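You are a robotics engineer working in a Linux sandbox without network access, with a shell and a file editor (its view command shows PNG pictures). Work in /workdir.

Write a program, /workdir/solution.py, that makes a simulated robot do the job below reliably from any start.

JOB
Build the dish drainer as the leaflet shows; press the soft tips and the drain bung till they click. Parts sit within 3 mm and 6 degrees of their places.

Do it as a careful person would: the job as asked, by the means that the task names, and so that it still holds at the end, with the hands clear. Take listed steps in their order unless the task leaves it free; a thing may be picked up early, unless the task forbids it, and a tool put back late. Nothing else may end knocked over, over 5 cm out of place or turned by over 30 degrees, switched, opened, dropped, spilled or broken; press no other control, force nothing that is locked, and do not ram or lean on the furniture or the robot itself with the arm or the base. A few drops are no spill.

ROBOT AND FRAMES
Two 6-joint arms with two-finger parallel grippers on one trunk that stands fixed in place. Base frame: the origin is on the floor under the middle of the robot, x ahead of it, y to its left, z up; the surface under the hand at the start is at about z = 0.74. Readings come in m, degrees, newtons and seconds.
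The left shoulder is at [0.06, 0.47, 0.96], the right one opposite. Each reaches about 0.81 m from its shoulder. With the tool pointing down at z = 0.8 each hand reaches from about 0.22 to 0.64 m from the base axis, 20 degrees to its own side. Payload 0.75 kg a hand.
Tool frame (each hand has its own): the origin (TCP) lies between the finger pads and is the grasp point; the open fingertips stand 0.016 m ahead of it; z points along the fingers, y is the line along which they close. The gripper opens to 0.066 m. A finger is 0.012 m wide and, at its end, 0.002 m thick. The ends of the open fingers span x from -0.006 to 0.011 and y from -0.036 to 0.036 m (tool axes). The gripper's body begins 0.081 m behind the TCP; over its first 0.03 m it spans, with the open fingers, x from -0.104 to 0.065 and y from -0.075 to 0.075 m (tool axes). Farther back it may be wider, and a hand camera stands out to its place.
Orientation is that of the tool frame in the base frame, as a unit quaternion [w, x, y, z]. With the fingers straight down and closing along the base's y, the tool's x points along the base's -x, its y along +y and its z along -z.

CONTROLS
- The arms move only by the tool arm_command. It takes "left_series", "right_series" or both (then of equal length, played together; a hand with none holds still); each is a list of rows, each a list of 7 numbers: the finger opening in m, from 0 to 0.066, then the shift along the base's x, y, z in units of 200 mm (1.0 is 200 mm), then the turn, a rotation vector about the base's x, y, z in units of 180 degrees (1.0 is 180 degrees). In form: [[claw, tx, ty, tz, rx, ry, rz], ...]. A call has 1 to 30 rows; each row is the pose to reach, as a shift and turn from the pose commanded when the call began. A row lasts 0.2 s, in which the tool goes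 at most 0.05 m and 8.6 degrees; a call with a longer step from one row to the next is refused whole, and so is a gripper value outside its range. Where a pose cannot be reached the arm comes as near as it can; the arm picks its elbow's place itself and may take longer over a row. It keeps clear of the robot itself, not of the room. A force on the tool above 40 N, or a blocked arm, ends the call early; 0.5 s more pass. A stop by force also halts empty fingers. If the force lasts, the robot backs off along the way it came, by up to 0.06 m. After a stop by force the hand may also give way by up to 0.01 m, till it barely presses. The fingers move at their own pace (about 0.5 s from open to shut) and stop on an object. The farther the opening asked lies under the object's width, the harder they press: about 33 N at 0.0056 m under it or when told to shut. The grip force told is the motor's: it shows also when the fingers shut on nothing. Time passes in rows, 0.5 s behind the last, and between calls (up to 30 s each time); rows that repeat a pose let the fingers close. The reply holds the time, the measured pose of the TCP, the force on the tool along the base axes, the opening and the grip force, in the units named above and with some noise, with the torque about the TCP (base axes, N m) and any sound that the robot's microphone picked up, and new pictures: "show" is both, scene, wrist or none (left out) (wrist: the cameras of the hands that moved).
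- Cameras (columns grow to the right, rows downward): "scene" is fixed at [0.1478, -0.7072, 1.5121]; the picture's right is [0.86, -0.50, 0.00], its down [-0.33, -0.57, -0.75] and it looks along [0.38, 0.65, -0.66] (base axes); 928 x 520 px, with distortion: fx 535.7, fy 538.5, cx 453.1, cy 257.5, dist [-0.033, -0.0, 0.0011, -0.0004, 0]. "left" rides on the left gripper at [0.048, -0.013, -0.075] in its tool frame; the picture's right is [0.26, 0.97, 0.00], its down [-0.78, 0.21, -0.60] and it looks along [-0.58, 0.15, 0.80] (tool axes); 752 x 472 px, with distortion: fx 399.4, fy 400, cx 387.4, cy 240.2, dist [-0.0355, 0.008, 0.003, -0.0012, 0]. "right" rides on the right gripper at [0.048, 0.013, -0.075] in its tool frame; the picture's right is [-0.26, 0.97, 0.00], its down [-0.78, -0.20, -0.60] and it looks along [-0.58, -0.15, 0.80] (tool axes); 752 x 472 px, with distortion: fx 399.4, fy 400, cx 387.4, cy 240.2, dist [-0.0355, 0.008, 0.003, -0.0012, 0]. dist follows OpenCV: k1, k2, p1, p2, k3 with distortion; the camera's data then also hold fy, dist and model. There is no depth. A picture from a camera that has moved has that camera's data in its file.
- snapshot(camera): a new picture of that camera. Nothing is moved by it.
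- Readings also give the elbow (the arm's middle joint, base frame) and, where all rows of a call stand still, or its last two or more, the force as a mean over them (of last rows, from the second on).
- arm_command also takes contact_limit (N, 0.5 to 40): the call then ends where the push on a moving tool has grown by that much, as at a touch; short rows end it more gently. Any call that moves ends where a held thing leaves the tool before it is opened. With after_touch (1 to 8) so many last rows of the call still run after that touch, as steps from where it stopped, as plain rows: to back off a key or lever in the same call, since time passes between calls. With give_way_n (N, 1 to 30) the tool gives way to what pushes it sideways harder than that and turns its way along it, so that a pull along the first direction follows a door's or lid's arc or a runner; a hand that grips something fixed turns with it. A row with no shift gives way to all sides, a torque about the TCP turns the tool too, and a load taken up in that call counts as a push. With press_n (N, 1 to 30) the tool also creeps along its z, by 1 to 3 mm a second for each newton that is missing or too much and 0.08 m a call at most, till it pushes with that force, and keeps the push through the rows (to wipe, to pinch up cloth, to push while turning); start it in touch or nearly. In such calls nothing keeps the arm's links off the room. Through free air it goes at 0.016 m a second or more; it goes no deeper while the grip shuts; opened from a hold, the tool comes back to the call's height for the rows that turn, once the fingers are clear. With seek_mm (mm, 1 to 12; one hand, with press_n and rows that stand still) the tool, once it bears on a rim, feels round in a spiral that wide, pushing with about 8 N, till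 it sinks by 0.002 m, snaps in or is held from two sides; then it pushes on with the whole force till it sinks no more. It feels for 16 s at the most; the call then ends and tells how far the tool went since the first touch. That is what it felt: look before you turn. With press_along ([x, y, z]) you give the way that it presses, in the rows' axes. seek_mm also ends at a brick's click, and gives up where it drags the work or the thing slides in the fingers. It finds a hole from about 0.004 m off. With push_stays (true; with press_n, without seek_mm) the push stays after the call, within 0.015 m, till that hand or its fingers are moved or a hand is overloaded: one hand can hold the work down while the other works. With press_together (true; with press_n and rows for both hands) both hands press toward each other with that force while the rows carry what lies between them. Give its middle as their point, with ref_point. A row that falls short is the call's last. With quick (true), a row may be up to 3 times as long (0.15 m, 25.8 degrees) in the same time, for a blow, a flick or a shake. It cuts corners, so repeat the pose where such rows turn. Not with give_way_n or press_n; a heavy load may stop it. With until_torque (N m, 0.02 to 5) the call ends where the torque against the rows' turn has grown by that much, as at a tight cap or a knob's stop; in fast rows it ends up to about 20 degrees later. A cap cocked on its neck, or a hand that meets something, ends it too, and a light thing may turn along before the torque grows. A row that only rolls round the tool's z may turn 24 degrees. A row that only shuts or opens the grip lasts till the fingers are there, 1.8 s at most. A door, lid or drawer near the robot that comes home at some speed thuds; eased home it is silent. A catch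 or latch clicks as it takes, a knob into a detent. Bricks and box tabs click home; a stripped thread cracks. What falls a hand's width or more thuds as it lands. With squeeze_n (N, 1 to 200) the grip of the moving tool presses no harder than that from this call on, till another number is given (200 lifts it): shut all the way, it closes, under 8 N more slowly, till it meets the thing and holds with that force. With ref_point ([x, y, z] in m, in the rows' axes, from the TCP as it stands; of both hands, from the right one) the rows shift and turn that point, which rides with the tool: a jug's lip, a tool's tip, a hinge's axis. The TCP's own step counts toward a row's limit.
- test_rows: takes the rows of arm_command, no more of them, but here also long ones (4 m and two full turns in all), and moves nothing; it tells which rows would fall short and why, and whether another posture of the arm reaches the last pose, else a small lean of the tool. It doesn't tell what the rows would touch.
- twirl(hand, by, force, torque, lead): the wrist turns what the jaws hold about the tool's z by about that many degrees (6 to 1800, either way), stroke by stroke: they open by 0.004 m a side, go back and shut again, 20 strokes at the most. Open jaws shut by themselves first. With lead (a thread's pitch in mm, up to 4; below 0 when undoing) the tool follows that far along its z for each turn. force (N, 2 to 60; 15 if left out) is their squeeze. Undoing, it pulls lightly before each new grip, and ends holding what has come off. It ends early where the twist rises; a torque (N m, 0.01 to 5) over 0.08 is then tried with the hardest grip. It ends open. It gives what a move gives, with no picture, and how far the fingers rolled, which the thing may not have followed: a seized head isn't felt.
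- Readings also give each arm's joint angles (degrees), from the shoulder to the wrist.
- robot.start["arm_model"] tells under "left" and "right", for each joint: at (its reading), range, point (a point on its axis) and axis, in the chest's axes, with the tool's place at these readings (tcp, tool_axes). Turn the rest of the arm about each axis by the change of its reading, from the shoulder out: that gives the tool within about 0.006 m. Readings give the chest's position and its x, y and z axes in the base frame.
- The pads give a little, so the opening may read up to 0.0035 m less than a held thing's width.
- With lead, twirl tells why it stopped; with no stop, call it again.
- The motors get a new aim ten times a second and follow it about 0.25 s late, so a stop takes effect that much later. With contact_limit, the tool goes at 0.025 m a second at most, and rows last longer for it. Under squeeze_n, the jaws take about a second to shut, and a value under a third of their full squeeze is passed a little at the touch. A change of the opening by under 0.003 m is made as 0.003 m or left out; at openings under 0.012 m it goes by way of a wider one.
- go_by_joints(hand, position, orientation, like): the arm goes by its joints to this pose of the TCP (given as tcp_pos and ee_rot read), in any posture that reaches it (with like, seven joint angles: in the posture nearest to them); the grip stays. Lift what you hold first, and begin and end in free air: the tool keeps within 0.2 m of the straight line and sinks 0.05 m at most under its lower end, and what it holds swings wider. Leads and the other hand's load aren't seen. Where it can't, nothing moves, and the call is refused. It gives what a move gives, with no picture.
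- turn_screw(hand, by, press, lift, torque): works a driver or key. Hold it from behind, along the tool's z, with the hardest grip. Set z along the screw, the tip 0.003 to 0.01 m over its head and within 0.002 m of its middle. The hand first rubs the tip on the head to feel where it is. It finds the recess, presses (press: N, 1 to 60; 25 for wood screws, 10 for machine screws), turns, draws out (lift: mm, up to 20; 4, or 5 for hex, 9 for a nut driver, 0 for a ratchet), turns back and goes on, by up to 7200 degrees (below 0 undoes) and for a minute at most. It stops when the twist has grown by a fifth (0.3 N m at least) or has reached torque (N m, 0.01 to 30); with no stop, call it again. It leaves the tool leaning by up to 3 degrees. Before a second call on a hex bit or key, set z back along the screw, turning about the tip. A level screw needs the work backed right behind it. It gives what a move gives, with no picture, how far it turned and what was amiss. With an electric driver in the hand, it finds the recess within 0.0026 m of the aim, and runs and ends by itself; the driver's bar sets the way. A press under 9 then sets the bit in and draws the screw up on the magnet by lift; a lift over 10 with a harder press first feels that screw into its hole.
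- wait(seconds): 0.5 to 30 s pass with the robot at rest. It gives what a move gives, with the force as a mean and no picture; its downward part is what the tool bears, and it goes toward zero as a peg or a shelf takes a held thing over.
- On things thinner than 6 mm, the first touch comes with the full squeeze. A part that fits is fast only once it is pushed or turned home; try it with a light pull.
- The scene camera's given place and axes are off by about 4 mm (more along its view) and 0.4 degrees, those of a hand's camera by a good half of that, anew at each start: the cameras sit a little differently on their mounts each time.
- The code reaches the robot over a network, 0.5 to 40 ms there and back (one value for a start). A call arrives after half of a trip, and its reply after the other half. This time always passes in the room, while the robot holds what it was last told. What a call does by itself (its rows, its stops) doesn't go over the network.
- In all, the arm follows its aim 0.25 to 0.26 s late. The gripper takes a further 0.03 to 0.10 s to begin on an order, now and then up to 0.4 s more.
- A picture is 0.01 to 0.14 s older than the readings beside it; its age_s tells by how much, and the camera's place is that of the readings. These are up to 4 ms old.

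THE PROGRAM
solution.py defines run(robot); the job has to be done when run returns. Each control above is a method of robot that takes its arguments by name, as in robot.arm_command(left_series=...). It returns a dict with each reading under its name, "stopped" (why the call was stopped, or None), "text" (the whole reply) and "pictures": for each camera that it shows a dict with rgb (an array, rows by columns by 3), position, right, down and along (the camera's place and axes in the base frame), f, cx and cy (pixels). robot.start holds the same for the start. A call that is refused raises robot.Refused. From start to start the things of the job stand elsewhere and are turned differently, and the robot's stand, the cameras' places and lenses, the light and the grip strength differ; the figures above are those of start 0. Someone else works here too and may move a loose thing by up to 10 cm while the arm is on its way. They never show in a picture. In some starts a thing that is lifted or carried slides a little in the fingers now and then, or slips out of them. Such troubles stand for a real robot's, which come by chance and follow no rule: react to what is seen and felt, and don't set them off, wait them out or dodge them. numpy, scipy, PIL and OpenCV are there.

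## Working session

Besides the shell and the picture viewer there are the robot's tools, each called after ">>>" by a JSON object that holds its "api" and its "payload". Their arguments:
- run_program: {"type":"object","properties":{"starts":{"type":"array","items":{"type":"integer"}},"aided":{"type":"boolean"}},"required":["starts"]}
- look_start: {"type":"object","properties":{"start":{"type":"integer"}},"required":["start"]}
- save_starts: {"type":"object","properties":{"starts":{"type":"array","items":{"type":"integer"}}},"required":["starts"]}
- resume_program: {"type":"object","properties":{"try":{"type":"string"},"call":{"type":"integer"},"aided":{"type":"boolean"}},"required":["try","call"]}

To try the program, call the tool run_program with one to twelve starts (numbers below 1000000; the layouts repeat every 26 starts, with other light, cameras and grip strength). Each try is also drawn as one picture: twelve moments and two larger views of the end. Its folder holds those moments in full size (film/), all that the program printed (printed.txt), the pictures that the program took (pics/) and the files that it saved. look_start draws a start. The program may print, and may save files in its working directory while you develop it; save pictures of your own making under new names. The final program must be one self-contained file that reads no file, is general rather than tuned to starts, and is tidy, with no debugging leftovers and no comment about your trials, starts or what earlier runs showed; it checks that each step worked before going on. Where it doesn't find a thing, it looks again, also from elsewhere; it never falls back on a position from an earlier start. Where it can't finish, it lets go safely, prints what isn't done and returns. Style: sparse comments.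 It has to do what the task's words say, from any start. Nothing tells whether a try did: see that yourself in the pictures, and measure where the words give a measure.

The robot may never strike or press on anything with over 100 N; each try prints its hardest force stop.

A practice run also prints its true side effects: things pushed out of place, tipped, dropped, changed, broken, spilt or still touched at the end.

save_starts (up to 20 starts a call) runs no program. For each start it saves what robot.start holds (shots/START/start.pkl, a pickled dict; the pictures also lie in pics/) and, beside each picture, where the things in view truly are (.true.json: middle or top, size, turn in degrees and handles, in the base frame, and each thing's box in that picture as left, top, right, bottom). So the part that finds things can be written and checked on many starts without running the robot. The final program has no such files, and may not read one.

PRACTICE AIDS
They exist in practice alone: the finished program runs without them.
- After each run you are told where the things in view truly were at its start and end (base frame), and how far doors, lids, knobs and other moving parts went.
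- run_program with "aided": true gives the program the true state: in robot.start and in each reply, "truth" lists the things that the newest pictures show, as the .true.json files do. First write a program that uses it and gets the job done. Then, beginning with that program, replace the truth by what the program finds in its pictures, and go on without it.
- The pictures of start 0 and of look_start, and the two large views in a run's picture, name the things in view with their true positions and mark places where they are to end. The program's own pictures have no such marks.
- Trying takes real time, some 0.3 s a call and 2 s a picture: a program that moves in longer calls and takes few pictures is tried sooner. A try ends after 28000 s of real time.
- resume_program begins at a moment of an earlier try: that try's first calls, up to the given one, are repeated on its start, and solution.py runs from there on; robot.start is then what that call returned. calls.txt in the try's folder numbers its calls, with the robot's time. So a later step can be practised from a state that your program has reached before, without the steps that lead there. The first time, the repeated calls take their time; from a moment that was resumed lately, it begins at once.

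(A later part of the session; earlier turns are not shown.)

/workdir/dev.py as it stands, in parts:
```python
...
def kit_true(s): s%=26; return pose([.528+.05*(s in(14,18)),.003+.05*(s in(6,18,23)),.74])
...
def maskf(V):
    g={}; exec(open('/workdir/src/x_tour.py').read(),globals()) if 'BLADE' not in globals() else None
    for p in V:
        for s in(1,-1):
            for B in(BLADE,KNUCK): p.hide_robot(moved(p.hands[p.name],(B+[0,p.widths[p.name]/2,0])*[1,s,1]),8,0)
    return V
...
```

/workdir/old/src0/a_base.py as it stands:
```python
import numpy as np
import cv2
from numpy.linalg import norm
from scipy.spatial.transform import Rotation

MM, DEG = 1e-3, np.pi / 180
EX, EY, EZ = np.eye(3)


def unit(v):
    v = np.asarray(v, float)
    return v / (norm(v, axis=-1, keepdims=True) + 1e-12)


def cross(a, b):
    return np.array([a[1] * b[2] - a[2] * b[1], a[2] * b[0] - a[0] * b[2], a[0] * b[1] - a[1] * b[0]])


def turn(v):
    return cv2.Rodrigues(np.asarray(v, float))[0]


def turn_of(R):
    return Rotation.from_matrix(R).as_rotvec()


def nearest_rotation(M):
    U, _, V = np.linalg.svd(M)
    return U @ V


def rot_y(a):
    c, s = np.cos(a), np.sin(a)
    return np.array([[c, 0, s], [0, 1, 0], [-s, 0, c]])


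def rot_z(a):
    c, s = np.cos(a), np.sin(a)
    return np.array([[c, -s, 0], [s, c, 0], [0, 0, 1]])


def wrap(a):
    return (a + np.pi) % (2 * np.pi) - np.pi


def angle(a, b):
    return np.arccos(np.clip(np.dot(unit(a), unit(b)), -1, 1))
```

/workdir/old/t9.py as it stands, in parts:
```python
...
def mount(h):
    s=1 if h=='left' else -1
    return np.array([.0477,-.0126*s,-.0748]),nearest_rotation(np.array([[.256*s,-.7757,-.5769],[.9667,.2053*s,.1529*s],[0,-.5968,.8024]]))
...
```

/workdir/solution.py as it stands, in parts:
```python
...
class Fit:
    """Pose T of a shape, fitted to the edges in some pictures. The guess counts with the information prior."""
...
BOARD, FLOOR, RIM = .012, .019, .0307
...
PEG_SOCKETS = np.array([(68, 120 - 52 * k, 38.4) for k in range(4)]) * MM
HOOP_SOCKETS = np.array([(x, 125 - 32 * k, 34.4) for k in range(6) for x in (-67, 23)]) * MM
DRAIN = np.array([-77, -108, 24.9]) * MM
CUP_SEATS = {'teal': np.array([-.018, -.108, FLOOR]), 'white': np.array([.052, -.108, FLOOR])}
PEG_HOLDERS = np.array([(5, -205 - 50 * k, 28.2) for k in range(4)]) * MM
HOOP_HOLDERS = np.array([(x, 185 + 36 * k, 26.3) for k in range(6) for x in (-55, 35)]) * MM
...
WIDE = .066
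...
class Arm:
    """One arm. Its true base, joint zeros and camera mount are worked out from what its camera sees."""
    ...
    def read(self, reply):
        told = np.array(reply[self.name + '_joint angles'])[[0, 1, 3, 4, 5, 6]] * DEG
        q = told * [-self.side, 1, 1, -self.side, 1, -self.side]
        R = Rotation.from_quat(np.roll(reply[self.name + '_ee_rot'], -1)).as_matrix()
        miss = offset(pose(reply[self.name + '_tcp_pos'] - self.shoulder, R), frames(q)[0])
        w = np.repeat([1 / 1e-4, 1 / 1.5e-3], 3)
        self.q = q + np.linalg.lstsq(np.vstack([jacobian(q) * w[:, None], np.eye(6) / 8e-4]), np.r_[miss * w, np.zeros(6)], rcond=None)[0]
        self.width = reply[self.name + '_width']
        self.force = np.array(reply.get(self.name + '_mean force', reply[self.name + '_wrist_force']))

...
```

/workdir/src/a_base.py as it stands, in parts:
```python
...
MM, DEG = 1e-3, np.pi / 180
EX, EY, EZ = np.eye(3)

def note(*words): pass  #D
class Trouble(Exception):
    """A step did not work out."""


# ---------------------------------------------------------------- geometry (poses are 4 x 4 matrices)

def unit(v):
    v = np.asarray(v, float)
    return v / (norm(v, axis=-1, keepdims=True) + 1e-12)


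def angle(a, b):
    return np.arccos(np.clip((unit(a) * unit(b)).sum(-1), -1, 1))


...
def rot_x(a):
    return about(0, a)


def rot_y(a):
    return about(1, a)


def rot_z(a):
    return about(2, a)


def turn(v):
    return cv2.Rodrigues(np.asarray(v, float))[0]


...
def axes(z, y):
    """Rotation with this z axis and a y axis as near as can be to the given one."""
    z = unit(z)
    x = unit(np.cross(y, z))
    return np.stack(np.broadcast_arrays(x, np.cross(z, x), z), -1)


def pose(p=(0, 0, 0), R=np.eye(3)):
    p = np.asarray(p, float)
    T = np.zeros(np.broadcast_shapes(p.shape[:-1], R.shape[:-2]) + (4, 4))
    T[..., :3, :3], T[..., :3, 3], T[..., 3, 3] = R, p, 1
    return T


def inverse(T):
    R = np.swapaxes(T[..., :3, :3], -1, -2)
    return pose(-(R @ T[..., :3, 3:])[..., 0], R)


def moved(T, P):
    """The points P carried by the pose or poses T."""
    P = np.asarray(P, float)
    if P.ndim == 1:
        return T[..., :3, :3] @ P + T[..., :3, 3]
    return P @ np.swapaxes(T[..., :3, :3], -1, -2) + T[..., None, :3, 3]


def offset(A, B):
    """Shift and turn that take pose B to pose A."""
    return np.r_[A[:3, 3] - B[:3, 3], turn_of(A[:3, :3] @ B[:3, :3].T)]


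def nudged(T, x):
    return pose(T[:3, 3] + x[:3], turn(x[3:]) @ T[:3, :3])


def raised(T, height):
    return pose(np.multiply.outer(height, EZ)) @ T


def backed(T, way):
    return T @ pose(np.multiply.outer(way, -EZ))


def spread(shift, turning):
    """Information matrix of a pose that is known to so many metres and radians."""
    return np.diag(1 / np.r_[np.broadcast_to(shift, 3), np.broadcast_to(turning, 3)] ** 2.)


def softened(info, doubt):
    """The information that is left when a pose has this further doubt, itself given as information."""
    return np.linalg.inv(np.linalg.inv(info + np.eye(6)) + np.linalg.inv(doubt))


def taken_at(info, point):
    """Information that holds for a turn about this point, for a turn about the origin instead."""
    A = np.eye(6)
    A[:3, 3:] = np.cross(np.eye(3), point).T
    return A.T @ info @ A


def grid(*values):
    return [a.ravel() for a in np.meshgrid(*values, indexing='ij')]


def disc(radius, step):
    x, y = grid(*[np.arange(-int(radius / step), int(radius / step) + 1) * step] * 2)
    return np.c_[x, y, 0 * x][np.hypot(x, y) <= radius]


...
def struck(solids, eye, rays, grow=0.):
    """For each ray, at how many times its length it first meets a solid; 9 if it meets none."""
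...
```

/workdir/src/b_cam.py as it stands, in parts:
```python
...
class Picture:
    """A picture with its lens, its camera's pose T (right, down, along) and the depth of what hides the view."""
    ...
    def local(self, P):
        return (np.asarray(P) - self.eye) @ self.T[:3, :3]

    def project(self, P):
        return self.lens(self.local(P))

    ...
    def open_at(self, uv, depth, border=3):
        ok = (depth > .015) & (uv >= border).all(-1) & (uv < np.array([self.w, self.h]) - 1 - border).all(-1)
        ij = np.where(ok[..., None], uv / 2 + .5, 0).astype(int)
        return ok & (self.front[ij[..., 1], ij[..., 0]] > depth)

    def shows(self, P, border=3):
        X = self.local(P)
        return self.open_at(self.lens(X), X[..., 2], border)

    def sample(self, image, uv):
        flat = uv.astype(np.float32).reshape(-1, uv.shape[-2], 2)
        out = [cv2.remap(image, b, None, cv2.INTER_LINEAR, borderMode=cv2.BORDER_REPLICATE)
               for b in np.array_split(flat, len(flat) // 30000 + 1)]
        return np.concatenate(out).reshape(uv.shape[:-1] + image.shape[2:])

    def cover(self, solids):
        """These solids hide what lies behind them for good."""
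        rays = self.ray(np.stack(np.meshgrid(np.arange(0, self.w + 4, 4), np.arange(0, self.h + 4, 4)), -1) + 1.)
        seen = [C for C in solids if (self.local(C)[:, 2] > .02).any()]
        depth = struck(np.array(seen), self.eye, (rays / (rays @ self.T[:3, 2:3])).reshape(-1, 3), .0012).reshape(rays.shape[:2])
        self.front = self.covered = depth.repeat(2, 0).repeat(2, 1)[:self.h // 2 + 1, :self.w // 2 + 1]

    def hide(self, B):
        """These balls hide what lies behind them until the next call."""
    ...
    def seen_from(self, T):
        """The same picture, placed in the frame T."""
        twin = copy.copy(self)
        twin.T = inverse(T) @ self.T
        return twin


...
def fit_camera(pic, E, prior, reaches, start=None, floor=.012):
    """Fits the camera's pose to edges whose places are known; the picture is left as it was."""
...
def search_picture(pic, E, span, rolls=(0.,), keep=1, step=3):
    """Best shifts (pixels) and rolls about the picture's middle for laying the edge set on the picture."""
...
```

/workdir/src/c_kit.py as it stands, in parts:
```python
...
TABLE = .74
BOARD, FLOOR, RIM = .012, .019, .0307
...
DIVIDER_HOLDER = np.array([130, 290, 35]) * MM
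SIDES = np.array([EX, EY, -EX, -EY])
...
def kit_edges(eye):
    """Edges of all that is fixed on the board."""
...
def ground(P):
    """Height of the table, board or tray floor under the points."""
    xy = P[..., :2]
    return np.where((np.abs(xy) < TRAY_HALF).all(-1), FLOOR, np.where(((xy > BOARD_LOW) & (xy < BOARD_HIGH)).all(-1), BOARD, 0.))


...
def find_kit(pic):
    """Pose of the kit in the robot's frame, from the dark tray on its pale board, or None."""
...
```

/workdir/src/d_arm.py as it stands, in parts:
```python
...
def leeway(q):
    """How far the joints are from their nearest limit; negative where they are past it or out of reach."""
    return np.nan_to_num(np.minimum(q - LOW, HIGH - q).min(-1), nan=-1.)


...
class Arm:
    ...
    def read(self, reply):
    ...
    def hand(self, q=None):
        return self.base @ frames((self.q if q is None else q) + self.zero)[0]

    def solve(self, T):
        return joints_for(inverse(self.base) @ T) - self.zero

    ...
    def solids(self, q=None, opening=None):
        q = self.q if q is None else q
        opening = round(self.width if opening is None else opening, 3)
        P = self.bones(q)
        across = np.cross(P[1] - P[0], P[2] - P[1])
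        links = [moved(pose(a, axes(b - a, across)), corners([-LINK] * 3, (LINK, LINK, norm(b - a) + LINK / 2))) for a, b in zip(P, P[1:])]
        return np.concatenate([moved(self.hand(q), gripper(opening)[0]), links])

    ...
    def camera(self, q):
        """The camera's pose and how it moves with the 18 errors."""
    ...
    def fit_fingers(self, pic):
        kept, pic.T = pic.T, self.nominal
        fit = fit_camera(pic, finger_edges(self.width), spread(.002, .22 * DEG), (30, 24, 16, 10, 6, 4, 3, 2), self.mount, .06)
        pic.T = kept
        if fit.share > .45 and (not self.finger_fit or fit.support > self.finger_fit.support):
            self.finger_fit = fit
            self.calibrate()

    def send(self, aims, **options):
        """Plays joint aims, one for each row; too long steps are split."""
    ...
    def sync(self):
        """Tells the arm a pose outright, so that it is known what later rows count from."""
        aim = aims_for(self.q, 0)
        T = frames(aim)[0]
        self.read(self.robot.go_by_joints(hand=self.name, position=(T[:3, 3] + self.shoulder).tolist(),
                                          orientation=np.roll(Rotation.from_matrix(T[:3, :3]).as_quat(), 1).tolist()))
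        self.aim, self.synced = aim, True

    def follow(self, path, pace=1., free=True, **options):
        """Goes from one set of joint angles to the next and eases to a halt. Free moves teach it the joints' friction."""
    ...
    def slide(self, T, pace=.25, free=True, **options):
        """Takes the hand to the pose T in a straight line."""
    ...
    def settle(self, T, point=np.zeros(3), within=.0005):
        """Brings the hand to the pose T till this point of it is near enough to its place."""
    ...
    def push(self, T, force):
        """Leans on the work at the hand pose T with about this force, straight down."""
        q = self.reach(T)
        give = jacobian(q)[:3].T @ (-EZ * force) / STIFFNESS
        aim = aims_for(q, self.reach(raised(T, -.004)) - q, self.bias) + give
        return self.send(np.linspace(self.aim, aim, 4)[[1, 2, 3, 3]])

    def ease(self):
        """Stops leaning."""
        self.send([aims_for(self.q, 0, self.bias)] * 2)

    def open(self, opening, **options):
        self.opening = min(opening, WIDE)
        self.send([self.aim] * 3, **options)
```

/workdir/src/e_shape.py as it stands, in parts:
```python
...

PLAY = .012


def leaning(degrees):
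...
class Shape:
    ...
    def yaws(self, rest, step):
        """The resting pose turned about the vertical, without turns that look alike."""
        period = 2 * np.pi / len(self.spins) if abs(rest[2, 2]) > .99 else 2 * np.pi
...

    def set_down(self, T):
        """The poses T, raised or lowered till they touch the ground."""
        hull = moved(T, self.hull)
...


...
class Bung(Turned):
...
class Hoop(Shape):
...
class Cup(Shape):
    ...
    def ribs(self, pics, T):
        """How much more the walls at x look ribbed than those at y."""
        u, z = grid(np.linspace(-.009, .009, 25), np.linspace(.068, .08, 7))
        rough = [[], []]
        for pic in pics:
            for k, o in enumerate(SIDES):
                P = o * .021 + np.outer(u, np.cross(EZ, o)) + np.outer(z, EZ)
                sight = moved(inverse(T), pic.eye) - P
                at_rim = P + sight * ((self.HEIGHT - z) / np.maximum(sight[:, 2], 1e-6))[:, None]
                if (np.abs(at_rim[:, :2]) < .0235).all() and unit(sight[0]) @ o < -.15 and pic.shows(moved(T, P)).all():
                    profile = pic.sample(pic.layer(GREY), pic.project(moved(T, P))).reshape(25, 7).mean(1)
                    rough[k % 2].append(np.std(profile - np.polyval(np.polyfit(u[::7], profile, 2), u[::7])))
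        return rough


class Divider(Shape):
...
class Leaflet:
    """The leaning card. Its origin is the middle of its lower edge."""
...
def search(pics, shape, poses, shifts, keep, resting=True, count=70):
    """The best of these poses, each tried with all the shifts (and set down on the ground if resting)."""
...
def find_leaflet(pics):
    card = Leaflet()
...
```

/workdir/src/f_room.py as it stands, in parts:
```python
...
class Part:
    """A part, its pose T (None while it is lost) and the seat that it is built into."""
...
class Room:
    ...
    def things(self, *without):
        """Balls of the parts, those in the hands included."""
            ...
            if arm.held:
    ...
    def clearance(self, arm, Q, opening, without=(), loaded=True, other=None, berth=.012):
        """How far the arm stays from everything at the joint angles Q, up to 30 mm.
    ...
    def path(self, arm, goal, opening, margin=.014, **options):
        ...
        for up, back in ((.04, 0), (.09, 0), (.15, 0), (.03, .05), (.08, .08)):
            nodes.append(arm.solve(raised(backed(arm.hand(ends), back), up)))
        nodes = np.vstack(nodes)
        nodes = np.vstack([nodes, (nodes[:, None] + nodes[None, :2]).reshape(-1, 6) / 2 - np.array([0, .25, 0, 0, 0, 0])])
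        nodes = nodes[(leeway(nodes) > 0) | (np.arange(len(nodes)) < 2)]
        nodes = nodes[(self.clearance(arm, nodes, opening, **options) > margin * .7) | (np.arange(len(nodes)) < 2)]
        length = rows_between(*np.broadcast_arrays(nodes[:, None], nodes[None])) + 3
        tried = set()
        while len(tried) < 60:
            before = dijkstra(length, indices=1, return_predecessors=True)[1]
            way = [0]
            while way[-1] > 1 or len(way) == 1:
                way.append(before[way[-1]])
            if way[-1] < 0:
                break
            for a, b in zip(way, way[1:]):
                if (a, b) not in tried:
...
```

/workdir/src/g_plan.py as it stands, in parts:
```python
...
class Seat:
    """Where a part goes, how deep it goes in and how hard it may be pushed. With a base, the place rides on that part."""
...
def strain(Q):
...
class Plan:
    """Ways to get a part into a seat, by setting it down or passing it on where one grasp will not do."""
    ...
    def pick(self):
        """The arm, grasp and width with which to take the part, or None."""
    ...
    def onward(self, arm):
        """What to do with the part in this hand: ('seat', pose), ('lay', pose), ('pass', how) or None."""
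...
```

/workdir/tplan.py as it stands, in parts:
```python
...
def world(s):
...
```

```bash
cd /workdir && sed -i 's/while len(tried) < 60:/while len(tried) < 150:/' src/f_room.py && cat > src/h_look.py <<'E'


# ---------------------------------------------------------------- looking

def tinted(pic, shape, P):
    """Whether the picture shows the part's colour at these points."""
    kind, least = shape.tint
    layer = pic.layer(kind)
    return pic.sample(layer, pic.project(P)[None])[0] > np.median(layer[::8, ::8]) + least


def hints(pics, shape, count):
    """Places where the pictures show the part's colour and nothing known, the likeliest first."""
    cell = min(shape.core / 2, .005)
    xs, ys = np.arange(-.335, .3, cell), np.arange(-.6, .6, cell)
    P = np.c_[tuple(grid(xs, ys, [0]))]
    P[:, 2] = ground(P) + 1.6 * shape.core
    votes, looks = np.zeros(len(P)), np.full(len(P), .4)
    for pic in pics:
        bare = np.nonzero(pic.open_at(pic.project(P), np.where(pic.local(P)[:, 2] > .05, 8, 0)))[0]
        for piece in np.array_split(bare, len(bare) // 30000 + 1) if len(bare) else []:
            votes[piece] += tinted(pic, shape, P[piece])
        looks[bare] += 1
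    score = cv2.GaussianBlur((votes / looks).reshape(len(xs), -1), (0, 0), .6 * shape.core / cell).ravel()
    out = []
    while len(out) < count and score.max() > .2:
        out.append(P[score.argmax()])
        score[norm(P - out[-1], axis=1) < shape.size + shape.core] = 0
    return out


def nearest_pictures(pics, place, count):
    return sorted((pic for pic in pics if pic.shows(place + np.outer([0, .01], EZ), 8).any()), key=lambda pic: norm(pic.eye - place))[:count]


def examine(pics, shape, place, radius):
    """Fits of the part as it may rest near this place, the best first."""
    step = max(.002, radius / 8)
    turning = np.clip(2.2 * step / shape.size, 10 * DEG, 30 * DEG)
    prior = spread([.01, .01, .002], np.array([7, 7, 20]) * DEG)
    fits = []
    for rest in shape.rests:
        starts = search(pics, shape, pose(place) @ shape.yaws(rest, turning), disc(radius, step), 3)
        fits += [Fit(pics, shape.edges, T, prior) for T in starts]
        if shape.core > .01 and max(fit.share for fit in fits) < .7 and rest is shape.rests[0]:
            tipped = np.concatenate([pose(place, turn(o * a * DEG)) @ shape.yaws(rest, 15 * DEG) for o in SIDES for a in (10, 20)])
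            fits += [Fit(pics, shape.edges, T, spread(.01, 7 * DEG)) for T in search(pics, shape, tipped, disc(radius, step), 5)]
        if shape.core > .01 and max(fit.share for fit in fits) > .7:
            break
    return sorted(fits, key=lambda fit: fit.missed - fit.support)


def refit(pics, shape, T, prior, shifts, turns=(np.zeros(3),), pivot=None):
    """Fits a part that should be at T; where that fits badly, these shifts and turns are searched as well."""
    fit = Fit(pics, shape.edges, T, prior)
    if fit.share < .72:
        pivot = moved(T, shape.middle) if pivot is None else pivot
        poses = [pose(pivot, turn(v)) @ pose(-pivot) @ T for v in turns]
        for start in search(pics, shape, poses, shifts, 3, False):
            other = Fit(pics, shape.edges, start, prior)
            if other.support - other.missed > fit.support - fit.missed + .15 * (fit.support + fit.missed):
                fit = other
    return fit


class Scout:
    """Moves the arms about, takes pictures and keeps track of where things are."""

    def __init__(self, robot):
        self.robot, self.pictures = robot, []
        self.arms = [Arm(robot, 'left'), Arm(robot, 'right')]
        scene = Picture(robot.start['pictures']['scene'])
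        self.kit = find_kit(scene)
        if self.kit is None:
            self.settle_in(pose((.5, 0, TABLE)))
            scene = Picture(robot.snapshot(camera='scene')['pictures']['scene'])
            self.kit = find_kit(scene)
        if self.kit is None:
            raise Trouble('the tray is not to be seen')
        self.settle_in(self.kit)

    def settle_in(self, kit):
        self.room = Room(self.arms, kit)
        for arm in self.arms:
            arm.place(kit)
            arm.fit_fingers(Picture(self.robot.start['pictures'][arm.name]))
        for arm in self.arms:
            self.travel(arm, arm.park)

    def travel(self, arm, q, berth=.012, **options):
        room, other = self.room, self.room.other(arm)
        if not arm.synced:
            arm.sync()
        opening = arm.width if arm.held else arm.opening
        if not other.held and q is not arm.park and room.clearance(arm, q[None], opening)[0] < \
                min(.014, room.clearance(arm, q[None], opening, other=NOBODY)[0]):
            self.travel(other, other.park)
        path, pace = room.path(arm, q, opening, berth=berth), 1.
        if path is None and not other.held and q is not arm.park and norm(other.q - other.park) > .2:
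            self.travel(other, other.park)
            path = room.path(arm, q, opening, berth=berth)
        if path is None:
            path, pace = room.path(arm, q, opening, .005, berth=0), .5
        if path is None:
            raise Trouble(f'the {arm.name} arm finds no free way')
        note('  travel', arm.name, len(path), pace, q / DEG)  #D
        return arm.follow(path, pace, **options)

    def keep(self, pic):
        self.room.things()
        pic.hands = {arm: arm.hand() for arm in self.arms}
        for old in self.pictures[:-2]:
            old.layers.clear()
        self.pictures = self.pictures[-13:] + [pic]
        record(self, pic)  #D
        return pic

    def overview(self):
        """A picture of the fixed camera, placed by the tray."""
        pic = Picture(self.robot.snapshot(camera='scene')['pictures']['scene']).seen_from(self.kit)
        pic.cover(np.concatenate([arm.solids() for arm in self.arms]))
        pic.hide(self.room.things())
        pic.T = fit_camera(pic, kit_edges(pic.eye), spread(.004, .3 * DEG), (6, 4, 3, 2)).T
        return self.keep(pic)

    def look(self, arm, q=None):
        """Takes a picture with this arm's camera, at the joint angles q if given, and learns from it where the camera is."""
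        reply = arm.send([arm.aim], show='wrist') if q is None else self.travel(arm, q, show='wrist')
        other = self.room.other(arm)
        other.read(reply)
        pic = Picture(reply['pictures'][arm.name])
        if len(arm.sightings) < 5 and arm.width > .06:
            arm.fit_fingers(pic)
        pic.T, J = arm.camera(arm.q)
        pic.cover(np.concatenate([arm.solids()[:4], other.solids(), [self.room.leaflet]]))
        pic.hide(self.room.things())
        cov = 2 * J @ arm.cov @ J.T + np.linalg.inv(spread(.0004, .07 * DEG))
        E, prior = kit_edges(pic.eye), np.linalg.inv(cov)
        doubt = pic.f[0] * np.sqrt(np.trace(cov[3:, 3:]) / 3 + np.trace(cov[:3, :3]) / 3 / .25 ** 2)
        starts = [None]
        if doubt > 2.5:
            rolls = np.arange(-4, 5) * 1.5 * DEG if doubt > 10 else [0.]
            starts += [pic.T @ pose(R=turn([d[1] / 430, -d[0] / 430, 0]) @ rot_z(-roll))
                       for d, roll in search_picture(pic, E[pic.shows(E[:, :3])], int(min(66, 3.5 * doubt + 6)), rolls, 3)]
        fit = max((fit_camera(pic, E, prior, (7, 5, 3, 2) if doubt > 2.5 else (5, 3, 2), T) for T in starts), key=lambda fit: fit.support)
        note('  look', arm.name, 'doubt %.1f share %.2f support %.0f' % (doubt, fit.share, fit.support), offset(fit.T, pic.T) * UNITS)  #D
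        if fit.share > .45 and fit.support > (20 if doubt < 5 else 60):
            arm.sightings.append((arm.q, fit.T, fit.info))
            arm.calibrate()
            pic.T = arm.camera(arm.q)[0]
        return self.keep(pic)

    def viewpoint(self, arm, P, distance, pitch, unlike=(), without=(), other=None):
        """Joint angles from which the camera sees the points P well, from about this far and this steeply, and
        not along the directions in unlike."""
        room, middle = self.room, P.mean(0)
        other = room.other(arm).solids() if other is None else other
        bearing, steep, far = grid(np.arange(0, 360, 15) * DEG, np.array([15, 27, 40, 55, 70, 85]) * DEG, (1, 1.25, 1.6, 2.1))
        rays = np.c_[np.cos(steep) * np.cos(bearing), np.cos(steep) * np.sin(bearing), -np.sin(steep)]
        eyes = middle - rays * (distance * far)[:, None]
        R = axes(rays, np.cross(EZ, rays))[:, None] @ rot_z(np.arange(0, 360, 20) * DEG) @ rot_x(-.2)
        Q = arm.solve(pose(eyes[:, None], R) @ inverse(arm.mount))
        cost = np.where(leeway(Q) > 3 * DEG, np.abs(strain(Q)) + .15 * norm(Q - arm.q, axis=2), np.inf)
        own = 1.5 * np.log(far) + np.abs(steep - pitch * DEG) + sum(2 * (rays @ unit(way)) ** 4 for way in unlike)
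        usable = np.nonzero(cost.min(1) < np.inf)[0]
        B, screens = np.vstack([room.fixed, room.things(*without)]), np.concatenate([other, [room.leaflet]])
        for point in P:
            D, sight = B[:, :3] - point, eyes[usable] - point
            near = norm(D, axis=1) > B[:, 3] + .001
            along = unit(sight) @ D[near].T
            behind = ((along > 0) & (along * along > (D[near] ** 2).sum(1) - B[near, 3] ** 2)).any(1)
            own[usable] += 4 / len(P) * (behind | (struck(screens, point, sight, .001) < 1))
        cost += own[:, None]
        order = np.argsort(cost, None)[:min(900, (cost < np.inf).sum())]
        for piece in np.array_split(Q.reshape(-1, 6)[order], 15):
            clear = room.clearance(arm, piece, arm.opening, other=other) > .016 if len(piece) else []
            if any(clear):
                return piece[np.argmax(clear)]
        return None

    def calibrate(self, arm):
        """Views of the tray from several sides show the arm's errors."""
        views = (((0, 0), .36, -45, 0, 0), ((0, .03), .3, -10, 20, 40), ((0, 0), .28, -80, 25, -50), ((0, -.03), .31, -50, 45, 70),
                 ((0, 0), .27, -45, 30, 0), ((-.03, .1), .33, -20, 10, -30), ((-.03, 0), .4, -60, 10, 20))
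        for (x, y), distance, bearing, tilt, roll in views:
            R = rot_z(bearing * arm.side * DEG) @ rot_y(np.pi - tilt * DEG) @ rot_z(roll * arm.side * DEG)
            sight = arm.mount[:3, 3] + arm.mount[:3, :3] @ unit([0, -.15, 1]) * distance
            q = arm.solve(pose((x, y * arm.side, FLOOR) - R @ sight, R))
            if len(arm.sightings) < 4 and leeway(q) > 0 and self.room.clearance(arm, q[None], WIDE, other=NOBODY)[0] > .01:
                self.look(arm, q)
        if len(arm.sightings) < 3:
            raise Trouble(f'the {arm.name} camera cannot make out the tray')

    def sweep(self, arm, places, pitch=75, unlike=()):
        """Pictures from high up of these places."""
        pics = []
        for x, y in places:
            q = self.viewpoint(arm, np.array([[x, y, .02]]), .34, pitch, unlike, other=NOBODY)
            if q is not None:
                pics.append(self.look(arm, q))
        return pics

    def screen(self, pics, *without):
        B = np.vstack([self.room.fixed, self.room.things(*without)])
        for pic in pics:
            pic.hide(B)
        return pics

    def spot(self, part, pics, near=None):
        """Looks for a part in these pictures: by its colour, or else round about a place."""
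        shape = part.shape
        self.screen(pics, part)
        places = hints(pics, shape, 5) if shape.tint else [near + d for d in disc(.1, .05)] if near is not None else []
        found = []
        for place in places:
            seen = nearest_pictures(pics, place, 3)
            fits = examine(seen, shape, place, max(.7 * shape.size, .008)) if seen else []
            fit = fits[0] if fits else None
            note('  spot', shape.name, place * 1e3, len(seen), fit and (moved(fit.T, shape.middle) * 1e3, fit.T[:3, 2], '%.2f %.0f' % (fit.share, fit.support)))  #D
            if fit and fit.share > .4 and fit.support > 300 * shape.size * (.4 if len(seen) < 2 else 1):
                found.append(fit)
                if fit.share > .6:
                    break
        if found:
            fit = max(found, key=lambda fit: fit.share)
            part.T, part.info, part.sure = fit.T, softened(np.linalg.inv(fit.cov), spread(.002, 5 * DEG)), False
        return bool(found)

    def watcher(self, place):
        """The free arm that is nearest to a place."""
        return min((arm for arm in self.arms if not arm.held), key=lambda arm: norm(arm.base[:2, 3] - place[:2]))

    def inspect(self, part):
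        """Close views from different sides, till it is clear how the part lies."""
        shape, arm, pics = part.shape, self.watcher(part.middle), []
        for _ in range(4):
            P = moved(part.T, shape.solid[::len(shape.solid) // 6 + 1, :3])
            q = self.viewpoint(arm, P, .14 + 1.3 * shape.size, 55, [pic.eye - part.middle for pic in pics], [part], NOBODY)
            if q is None:
                break
            pics.append(self.look(arm, q))
            if len(pics) < 2:
                continue
            fits = examine(self.screen(pics, part), shape, part.middle, .008 + .1 * shape.size)
            fits.insert(0, Fit(pics, shape.edges, part.T, spread(.01, 10 * DEG)))
            fit = max(fits, key=lambda fit: fit.support - fit.missed)
            rival = max([f.share for f in fits if angle(f.T[:3, 2], fit.T[:3, 2]) > .6], default=0)
            ribs = shape.ribs(pics, fit.T) if shape.name == 'teal cup' else 1
            note('  inspect', shape.name, moved(fit.T, shape.middle) * 1e3, fit.T[:3, 2], 'share %.2f rival %.2f' % (fit.share, rival), ribs)  #D
            if fit.share < .45:
                break
            part.T, part.info = fit.T @ pose(R=rot_z(np.pi / 2 * (ribs < 0))), softened(np.linalg.inv(fit.cov), spread(.0006, .7 * DEG))
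            part.sure = True
            if fit.share > rival + .1 and abs(ribs) > .3:
                break
        return part.sure

    def confirm(self, part, pics, doubt=spread(.0007, 1 * DEG)):
        """Refines a part's pose by these pictures; False if they show that it is not there."""
        prior = softened(part.info, doubt)
        fit = refit(self.screen(pics, part), part.shape, part.T, prior, disc(.008, .0015))
        note('  confirm', part.shape.name, 'share %.2f support %.0f' % (fit.share, fit.support), offset(fit.T, part.T) * UNITS)  #D
        if fit.share > .45:
            part.T, part.info = fit.T, softened(fit.info + prior, spread(.0003, .3 * DEG))
        return fit.share > .45 or fit.missed < 6

    def measure(self, arm, pics):
        """Refines the pose of the part in this hand; False if the pictures show that it is not there."""
        part = arm.held
        own = [pic.seen_from(pic.hands[arm]) for pic in self.screen(pics, part)]
        fit = refit(own, part.shape, arm.grip, arm.grip_info, disc(.014, .002)[:, [0, 2, 1]], np.outer(np.arange(-40, 41, 5) * DEG, EY), EZ * .008)
        note('  measure', part.shape.name, 'share %.2f support %.0f' % (fit.share, fit.support), offset(fit.T, arm.grip) * UNITS, np.sqrt(np.diag(fit.cov)) * UNITS)  #D
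        if fit.share > .45:
            arm.grip, arm.grip_info = fit.T, softened(fit.info + arm.grip_info, spread(.0005, .4 * DEG))
            self.room.things()
        return fit.share > .45 or fit.missed < 6
E
python3 - <<'E'
s=open('/workdir/src/a_base.py').read()
s=s.replace("def note(*words): pass  #D\n","def note(*words): pass  #D\ndef record(*things): pass  #D\nUNITS = np.repeat([1e3, 1 / DEG], 3)  #D\n")
open('/workdir/src/a_base.py','w').write(s)
s=open('/workdir/src/e_shape.py').read()
s=s.replace('''        """How much more the walls at x look ribbed than those at y."""''','''        """Above 0 where the walls at x look more ribbed than those at y; 0 where that cannot be seen."""''')
s=s.replace("        return rough\n","        note('  ribs', rough)  #D\n        return np.log(np.mean(rough[0] or RIBBED) / np.mean(rough[1] or RIBBED))\n")
s=s.replace("PLAY = .012\n","PLAY = .012\nRIBBED = .05\n")
open('/workdir/src/e_shape.py','w').write(s)
E
cat > t.py <<'E'
from tplan import *
import dev
ex={}
for s in range(26):
    t0=time.time(); R,P=world(s); K=kit_true(s); sc=Scout.__new__(Scout); sc.room=R; sc.arms=R.arms
    st=start(s); pic=Picture(st['pictures']['scene']); pic=pic.seen_from(find_kit(pic))
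    for a in R.arms: a.read(st)
    pic.cover(np.concatenate([a.solids() for a in R.arms]+[[R.leaflet]]))
    truth={k:[p.middle for p in P[k]] for k in('teal','white','tip')}; out=[]
    for k in('teal','white','tip','bung'):
        for p in P[k]: p.T=None
    for k in('teal','white','tip','bung'):
        for p in P[k]:
            ok=sc.spot(p,[pic])
            out.append(k[:2]+(':--' if not ok else ':%.0f'%(1e3*min(norm(p.middle-c) for c in truth[k])) if k!='bung' else ':%s'%(p.middle[:2]*1e3).round()))
    b=P['bung'][0]; ex[s]={} if b.T is None else dict(bung=b.middle[:2].tolist())
    print(s,*out,'%.1fs'%(time.time()-t0))
json.dump(ex,open('extra.json','w'))
E
python3 t.py 2>&1 | cut -c1-330
```

```text
0 te:7 wh:3 ti:2 ti:1 ti:1 ti:98 bu:[139.  87.] 2.8s
1 te:1 wh:242 ti:2 ti:179 ti:3 ti:2 bu:[119. 418.] 3.1s
2 te:2 wh:1 ti:3 ti:1 ti:1 ti:63 bu:-- 2.5s
3 te:2 wh:488 ti:1 ti:11 ti:-- ti:-- bu:[-89. 358.] 1.6s
4 te:1 wh:511 ti:2 ti:2 ti:2 ti:172 bu:-- 4.0s
5 te:1 wh:1 ti:3 ti:3 ti:3 ti:85 bu:[142. 248.] 2.2s
6 te:2 wh:2 ti:1 ti:1 ti:50 ti:1 bu:[-71. 402.] 1.6s
7 te:3 wh:1 ti:2 ti:2 ti:82 ti:3 bu:-- 1.6s
8 te:4 wh:549 ti:112 ti:-- ti:-- ti:-- bu:[-86. 290.] 2.3s
9 te:0 wh:259 ti:2 ti:2 ti:82 ti:2 bu:[173. 256.] 3.2s
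10 te:10 wh:1 ti:125 ti:1 ti:1 ti:0 bu:[-136.  -18.] 1.6s
11 te:1 wh:-- ti:1 ti:115 ti:1 ti:1 bu:[-52. 419.] 1.6s
12 te:-- wh:588 ti:86 ti:3 ti:3 ti:-- bu:[  3. 396.] 2.4s
13 te:4 wh:13 ti:2 ti:1 ti:77 ti:3 bu:[-135.  159.] 3.2s
14 te:0 wh:-- ti:2 ti:110 ti:1 ti:3 bu:[157. 218.] 3.0s
15 te:6 wh:1 ti:0 ti:1 ti:1 ti:-- bu:-- 1.3s
16 te:3 wh:-- ti:2 ti:178 ti:1 ti:-- bu:[-97. 225.] 1.4s
17 te:13 wh:0 ti:13 ti:108 ti:0 ti:-- bu:[186. 362.] 2.5s
18 te:1 wh:12 ti:3 ti:3 ti:2 ti:77 bu:[105. 263.] 2.5s
19 te:13 wh:-- ti:1 ti:2 ti:51 ti:-- bu:[215. 328.] 3.0s
20 te:1 wh:255 ti:2 ti:0 ti:155 ti:-- bu:[198. 285.] 3.0s
21 te:1 wh:11 ti:0 ti:1 ti:1 ti:-- bu:[180. 127.] 4.0s
22 te:1 wh:19 ti:107 ti:3 ti:2 ti:3 bu:[-96. 346.] 2.2s
23 te:1 wh:23 ti:3 ti:3 ti:2 ti:53 bu:[170. 236.] 1.9s
24 te:3 wh:1 ti:1 ti:0 ti:1 ti:55 bu:[171. 176.] 1.7s
25 te:1 wh:1 ti:1 ti:1 ti:0 ti:93 bu:[173. 227.] 1.9s
```

```bash
cd /workdir && cat > src/i_hands.py <<'E'


# ---------------------------------------------------------------- taking and putting

class Builder(Scout):
    """Takes parts, passes them on and puts them into their seats."""

    def take(self, arm, part, grasp, width, play=PLAY):
        """Takes a part from where it rests, or from the other hand."""
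        giver = self.room.other(arm) if self.room.other(arm).held is part else None
        opening = min(width + play, WIDE)
        arm.opening = min(arm.opening, opening)
        self.travel(arm, arm.solve(backed(part.T @ grasp, LEAD)), .002 if giver else .012)
        if arm.opening < opening:
            arm.open(opening)
        pic, before = self.look(arm), part.T
        if not (self.measure(giver, [pic]) if giver else self.confirm(part, [pic])):
            part.sure = False
            raise Trouble(f'the {part.shape.name} is not where it was')
        H = part.T @ grasp
        arm.slide(backed(H, .018), .45)
        arm.settle(backed(H, .018), within=.0012)
        arm.slide(H, .2)
        arm.settle(H, within=.0008)
        arm.open(0)
        arm.open(0)
        note(' grasp', part.shape.name, arm.name, 'width %.1f' % (arm.width * 1e3), offset(arm.hand(), H) * UNITS)  #D
        if not max(width * .55 - .0025, .0003) < arm.width < width + .006:
            arm.open(opening)
            arm.slide(backed(H, LEAD), .4, False)
            part.sure = False
            raise Trouble(f'the fingers missed the {part.shape.name}')
        seen, nominal = inverse(arm.hand()) @ part.T, inverse(grasp)
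        pinch = pose(EZ * .008)
        slip = offset(seen @ inverse(nominal) @ pinch, pinch) * [1, 0, 1, 0, 1, 0]
        arm.held, arm.grip_width, arm.grip = part, width, nudged(pinch, slip) @ inverse(pinch) @ nominal
        arm.grip_info = taken_at(spread([.002, .0006, .002], np.array([2, 5, 2]) * DEG), pinch[:3, 3] - arm.grip[:3, 3])
        part.seat, part.sure = None, False
        if giver:
            giver.held = None
            self.withdraw(giver, giver.grip_width + play)
        else:
            arm.slide(raised(arm.hand(), .006), .1, False)
            arm.slide(raised(H, LIFT), .25)
        self.check_grip(arm)

    def check_grip(self, arm):
        if arm.width < max(arm.grip_width * .55 - .0025, .0003):
            raise Dropped(f'the {arm.held.shape.name} slipped out of the fingers')

    def withdraw(self, arm, opening):
        arm.open(opening)
        arm.open(opening)
        way = next((way for way in (LEAD, .03, .015) if leeway(arm.solve(backed(arm.hand(), way))) > -2 * DEG), 0)
        arm.slide(backed(arm.hand(), way), .35, False)

    def let_go(self, arm, play=PLAY):
        part = arm.held
        self.room.things()
        arm.ease()
        arm.held, part.info = None, spread(.0015, 3 * DEG)
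        self.withdraw(arm, arm.grip_width + play)

    def observe(self, arm, unlike=(), base=None):
        """A picture of the part in this hand, taken with the other hand's camera."""
        part, watcher = arm.held, self.room.other(arm)
        self.room.things()
        low = part.shape.solid[np.argsort(part.shape.solid[:, 2])[:len(part.shape.solid) * 2 // 3 + 1], :3]
        P = moved(part.T, np.vstack([low[::len(low) // 5 + 1], part.shape.hull[np.argsort(part.shape.hull[:, 2])[:8:3]]]))
        moving = np.concatenate([arm.solids(arm.solve(H), WIDE if wide else None) for H, wide in ((raised(arm.hand(), -.03), 0), (arm.hand(), 0))
                                 if leeway(arm.solve(H)) > -3 * DEG])
        q = self.viewpoint(watcher, P, .125 + .9 * part.shape.size, 27, unlike, [part], moving)
        return [] if q is None else [self.look(watcher, q)]

    def lay(self, arm, T, play=PLAY):
        """Sets the part down in order to take it in another way."""
        part = arm.held
        self.travel(arm, arm.solve(raised(T @ inverse(arm.grip), LIFT)))
        self.check_grip(arm)
        self.measure(arm, [self.look(arm)])
        H = T @ inverse(arm.grip)
        arm.slide(raised(H, .007), .35)
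        arm.settle(raised(H, .005), within=.0015)
        arm.slide(raised(H, -.0015), .06, False)
        note(' lay', part.shape.name, arm.name, offset(arm.hand(), H) * UNITS)  #D
        self.let_go(arm, play)
        part.T, part.info, part.sure = part.shape.set_down(pose(part.T[:3, 3], T[:3, :3])), spread([.002, .002, .0005], np.array([2, 2, 5]) * DEG), True

    def height(self, arm, seat):
        return (arm.hand() @ arm.grip)[2, 3] - seat.T[2, 3]

    def insert(self, arm, seat, T, play=PLAY):
        """Puts the part into its seat, turned as in T. Returns whether it clicked."""
        part, spin = arm.held, inverse(seat.T) @ T

        def hand_at(height):
            return raised(seat.T @ spin, height) @ inverse(arm.grip)

        self.travel(arm, arm.solve(hand_at(seat.depth + .02)))
        views = []
        for attempt in range(4):
            for _ in range(3):
                self.check_grip(arm)
                before = hand_at(0)
                pics = [self.look(arm)]
                pics += self.observe(arm, [pics[0].eye - part.middle] + views[-1:])
                if not self.measure(arm, pics):
                    raise Dropped(f'the {part.shape.name} is not to be seen in the fingers')
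                if seat.base and not self.confirm(seat.base, pics):
                    raise Trouble(f'the {seat.base.shape.name} is not where it was')
                arm.slide(hand_at(seat.depth + .006))
                if np.abs(moved(hand_at(0), moved(arm.grip, part.shape.hull)) - moved(before, moved(arm.grip, part.shape.hull))).max() < .003:
                    break
            views.append(pics[-1].eye - part.middle)
            arm.settle(hand_at(seat.depth + .003), arm.grip[:3, 3], .0004)
            arm.clicks = 0
            if self.sink(arm, seat, hand_at):
                self.let_go(arm, play)
                return arm.clicks > 0
            arm.ease()
            arm.slide(hand_at(seat.depth + .012), .15, False)
            arm.grip_info = softened(arm.grip_info, spread(.002, 3 * DEG))
        raise Trouble(f'the {part.shape.name} does not go in')

    def sink(self, arm, seat, hand_at):
        """Lowers the part into its seat and pushes it home; False if it stays on the rim."""
        def report(tag): note(' sink', tag, 'height %.1f' % (self.height(arm, seat) * 1e3), (arm.hand() @ arm.grip)[:2, 3] * 1e3 - seat.T[:2, 3] * 1e3, arm.clicks, arm.width)  #D
        height = seat.depth + .003
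        while height > 0:
            height = max(height - max(.003, .6 * (seat.depth - height)), 0)
            arm.slide(hand_at(height), .05 + 2 * (seat.depth - height), False)
            report('%.1f' % (height * 1e3))  #D
            if self.height(arm, seat) > height + .0025:
                break
        for force in np.arange(4, seat.force + 1, 4):
            height = self.height(arm, seat)
            if arm.clicks if seat.clicks else height < .0008 and force > 4:
                break
            if height > seat.depth - .0015 and force > 10:
                return False
            reply = arm.push(hand_at(height - .001), force)
            report('force %.0f %s %s' % (force, reply[arm.name + '_wrist_force'], reply['stopped']))  #D
            if reply['stopped']:
                break
        return arm.clicks > 0 or self.height(arm, seat) < seat.depth - .005

    def check(self, part, seat, pics):
        """Measures a part at its seat: how far it is from home, or None if it is not seen there."""
        home = min(seat.T @ part.shape.spins, key=lambda T: norm(T - part.T))
        prior = spread([.001, .001, .005], np.array([2.5, 2.5, 2.5]) * DEG)
        fit = refit(self.screen(pics, part), part.shape, home, prior, np.outer(np.arange(0, min(seat.depth, .03) + .003, .0015), EZ))
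        note(' check', seat.name, 'share %.2f support %.0f' % (fit.share, fit.support), fit.off * UNITS, np.sqrt(np.diag(fit.cov)) * UNITS)  #D
        if fit.share < .45:
            return None
        part.T, part.info = fit.T, softened(fit.info + prior, spread(.0004, .4 * DEG))
        return fit.off
E
cat > src/j_job.py <<'E'


# ---------------------------------------------------------------- the job

class Job(Builder):
    def __init__(self, robot):
        super().__init__(robot)
        peg, hoop, tip = Peg(), Hoop(), Tip()
        self.bung, self.tips = Part(Bung()), [Part(tip) for _ in range(4)]
        self.teal, self.white = Part(Cup(True)), Part(Cup(False))
        self.pegs = [Part(peg, pose((x, y, BOARD))) for x, y, _ in PEG_HOLDERS]
        self.hoops = [Part(hoop, pose(pair.mean(0) * [1, 1, 0] + EZ * BOARD)) for pair in HOOP_HOLDERS.reshape(-1, 2, 3)[::-1]]
        self.divider = Part(Divider(), pose(DIVIDER_HOLDER * [1, 1, 0] + EZ * BOARD))
        self.racked = self.pegs + self.hoops + [self.divider]
        self.loose = [self.teal, self.white] + self.tips + [self.bung]
        self.room.parts = self.racked + self.loose
        for part in self.racked:
            part.info, part.sure = spread([.0007, .0007, .0003], 1 * DEG), True

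    def survey(self):
        room = self.room
        scene = self.overview()
        card = find_leaflet([scene])
        if card.share > .4:
            room.leaflet = moved(card.T, Leaflet().solid)
        scene.cover(np.concatenate([arm.solids() for arm in self.arms] + [[room.leaflet]]))
        pics = [scene]
        for arm in self.arms:
            self.calibrate(arm)
            pics += self.sweep(arm, np.array([(-.16, .12), (.1, .16), (.1, .4), (-.14, .4)]) * [1, arm.side])
            self.travel(arm, arm.park)
        for part in self.loose:
            self.spot(part, pics)
            note('found', part.shape.name, None if part.T is None else (part.middle * 1e3, part.T[:3, 2]))  #D
        room.wary = False

    def build(self, part, seat):
        room = self.room
        for _ in range(9):
            holder = next((arm for arm in self.arms if arm.held), None)
            if not holder:
                if not part.sure and not self.inspect(part):
                    raise Trouble(f'the {part.shape.name} is lost')
                plan = Plan(room, part, seat)
                choice = plan.pick()
                if choice is None:
                    raise Trouble(f'the {part.shape.name} cannot be taken')
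                note('PICK', part.shape.name, choice[0].name, '%.1f' % plan.cost, choice[0].solve(part.T @ choice[1]) / DEG, inverse(choice[1])[:3, 2], choice[1][:3, 3] * 1e3)  #D
                self.take(choice[0], part, *choice[1:])
                continue
            plan = Plan(room, part, seat)
            kind, how = plan.onward(holder) or ('', None)
            note('NEXT', kind, '%.1f' % plan.cost)  #D
            if kind == 'seat':
                self.insert(holder, seat, how)
                self.check(part, seat, [self.look(room.other(holder))])
                part.seat = seat
                return
            elif kind == 'lay':
                self.lay(holder, how)
            elif kind == 'pass':
                self.travel(holder, how[0])
                self.take(room.other(holder), part, *how[1:])
            else:
                raise Trouble(f'there is no way on with the {part.shape.name}')

    def steps(self):
        yield self.bung, Seat('bung', DRAIN - EZ * .0078, .0078, 36, True)
        for peg, k in zip(self.pegs, (1, 2, 0, 3)):
            yield peg, Seat(f'peg {k + 1}', PEG_SOCKETS[k] * [1, 1, 0] + EZ * FLOOR, .0194, 12)
        for tip, peg in zip(self.tips, self.pegs):
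            yield tip, Seat('tip', EZ * .088, .012, 36, True, peg)
        for hoop, pair in zip(self.hoops, HOOP_SOCKETS.reshape(-1, 2, 3)[::-1]):
            yield hoop, Seat('hoop', pair.mean(0) * [1, 1, 0] + EZ * FLOOR, .0154, 12)
        yield self.white, Seat('white cup', CUP_SEATS['white'], .011, 12)
        yield self.teal, Seat('teal cup', CUP_SEATS['teal'], .011, 12)
        yield self.divider, Seat('divider', EZ * .003, .082, 12, base=self.teal)
E
python3 - <<'E'
s=open('/workdir/src/a_base.py').read()
s=s.replace('''    """A step did not work out."""
''','''    """A step did not work out."""


class Dropped(Trouble):
    """The fingers have lost their part."""
''')
open('/workdir/src/a_base.py','w').write(s)
E
mv src/x_tour.py src/y_run.py old/; sed -i "s#/workdir/src/x_tour.py#/workdir/old/x_tour.py#" dev.py
cat > src/x_dev.py <<'E'


import pickle, time, traceback, os
cv2.setNumThreads(1)
np.set_printoptions(precision=2, suppress=True, linewidth=220, legacy='1.25')
LOG = open('log.txt', 'w')
DUMP = open('dump.pkl', 'wb')
CALLS = open('replies.pkl', 'wb')
class Rec:
    n, t = 0, 0.
    def __init__(self, robot):
        self.robot, self.start, self.Refused = robot, robot.start, robot.Refused
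        self.save('start', {}, robot.start)
    def save(self, name, kw, r):
        r = dict(r); r['pictures'] = {k: {a: b for a, b in v.items() if a != 'rgb'} for k, v in r.get('pictures', {}).items()}
        pickle.dump((name, kw, r), CALLS); CALLS.flush()
    def __getattr__(self, name):
        def call(**kw):
            r = getattr(self.robot, name)(**kw)
            Rec.n += 1; Rec.t = r.get('time', Rec.t); Rec.last = r
            self.save(name, kw, r)
            if r['stopped'] or 'sound' in r['text'] or 'click' in r['text'] or 'thud' in r['text']: note('!!', r['stopped'], {k: v for k, v in r.items() if 'sound' in k or 'hear' in k})
            return r
        return call
def note(*words):
    print('%d %.0f|' % (Rec.n, Rec.t), *words, file=LOG, flush=True)
def record(job, pic):
    name = [k for k in Rec.last['pictures']][0]
    pickle.dump(dict(n=Rec.n, name=name, T=pic.T, data={a: b for a, b in Rec.last['pictures'][name].items() if a != 'rgb'}, hands={a.name: a.hand() for a in job.arms},
                     solids={a.name: a.solids() for a in job.arms}, leaflet=job.room.leaflet, parts=[(p.shape.name, p.T) for p in job.room.parts],
                     held={a.name: job.room.parts.index(a.held) for a in job.arms if a.held}), DUMP); DUMP.flush()
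def START(): return int(os.getcwd().split('start')[-1].split('_')[0])
E
cat > src/y_run.py <<'E'
def run(robot):
    job = Job(Rec(robot))
    job.survey()
    for part in job.loose:
        if part.T is not None and (part.shape.name != 'tip' or part is job.tips[0] or part.T[2, 2] < .9):
            job.inspect(part)
    note('cpu', time.process_time())
E
cat > mk.sh <<'E'
#!/bin/bash
cd /workdir; (echo 'import os; os.environ["OMP_NUM_THREADS"]=os.environ["OPENBLAS_NUM_THREADS"]="1"'; cat src/[a-w]_*.py src/x_dev.py ${@:-src/y_run.py}) > solution.py; python3 -m py_compile solution.py
E
./mk.sh; grep -l -i bung shots/*/pics/*.true.json | head
```

```text
(no output)
```

>>> {"api": "run_program", "payload": {"starts": [0]}}

```text
start 0: the program crashed; ended at 18 s after 7 calls; force stops 0; side effects: none; picture: runs/011_start0/film.png
truly, at the start (base frame, m): plate hoop middle [0.518, 0.368, 0.798], turned -90.0 degrees; plate hoop middle [0.518, 0.332, 0.798], turned -90.0 degrees; plate hoop middle [0.518, 0.296, 0.798], turned -90.0 degrees; plate hoop middle [0.518, 0.26, 0.798], turned -90.0 degrees; plate hoop middle [0.518, 0.224, 0.798], turned -90.0 degrees; plate hoop middle [0.518, 0.188, 0.798], turned -90.0 degrees; bamboo peg middle [0.533, -0.202, 0.802], turned 90.0 degrees; bamboo peg middle [0.533, -0.252, 0.802], turned 90.0 degrees; bamboo peg middle [0.533, -0.302, 0.802], turned 90.0 degrees; bamboo peg middle [0.533, -0.352, 0.802], turned 90.0 degrees; white cutlery cup middle [0.629, -0.431, 0.788], turned -73.0 degrees; teal cutlery cup middle [0.659, -0.251, 0.794], turned 108.0 degrees; orange cup divider middle [0.658, 0.293, 0.803], turned -90.0 degrees; soft peg tip middle [0.361, -0.361, 0.75], turned -105.0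 degrees; soft peg tip middle [0.397, -0.266, 0.75], turned -93.0 degrees; soft peg tip middle [0.48, -0.232, 0.762], turned 151.0 degrees
truly, at the end (base frame, m): plate hoop middle [0.518, 0.368, 0.798], turned -90.0 degrees; plate hoop middle [0.518, 0.332, 0.798], turned -90.0 degrees; plate hoop middle [0.518, 0.296, 0.798], turned -90.0 degrees; plate hoop middle [0.518, 0.26, 0.798], turned -90.0 degrees; plate hoop middle [0.518, 0.224, 0.798], turned -90.0 degrees; plate hoop middle [0.518, 0.188, 0.798], turned -90.0 degrees; bamboo peg middle [0.533, -0.202, 0.802], turned 90.0 degrees; bamboo peg middle [0.533, -0.252, 0.802], turned 90.0 degrees; bamboo peg middle [0.533, -0.302, 0.802], turned 90.0 degrees; bamboo peg middle [0.533, -0.352, 0.802], turned 90.0 degrees; white cutlery cup middle [0.629, -0.431, 0.788], turned -73.0 degrees; teal cutlery cup middle [0.659, -0.251, 0.794], turned 108.0 degrees; orange cup divider middle [0.658, 0.293, 0.803], turned -90.0 degrees; soft peg tip middle [0.361, -0.361, 0.75], turned -105.0 degrees; soft peg tip middle [0.397, -0.266, 0.75], turned -93.0 degrees; soft peg tip middle [0.48, -0.232, 0.762], turned 151.0 degrees
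Traceback (most recent call last):
  File "solution.py", line 1962, in run
    job.survey()
    ~~~~~~~~~~^^
  File "solution.py", line 1879, in survey
    self.calibrate(arm)
    ~~~~~~~~~~~~~~^^^^^
  File "solution.py", line 1610, in calibrate
    raise Trouble(f'the {arm.name} camera cannot make out the tray')
<run_path>.Trouble: the left camera cannot make out the tray
```

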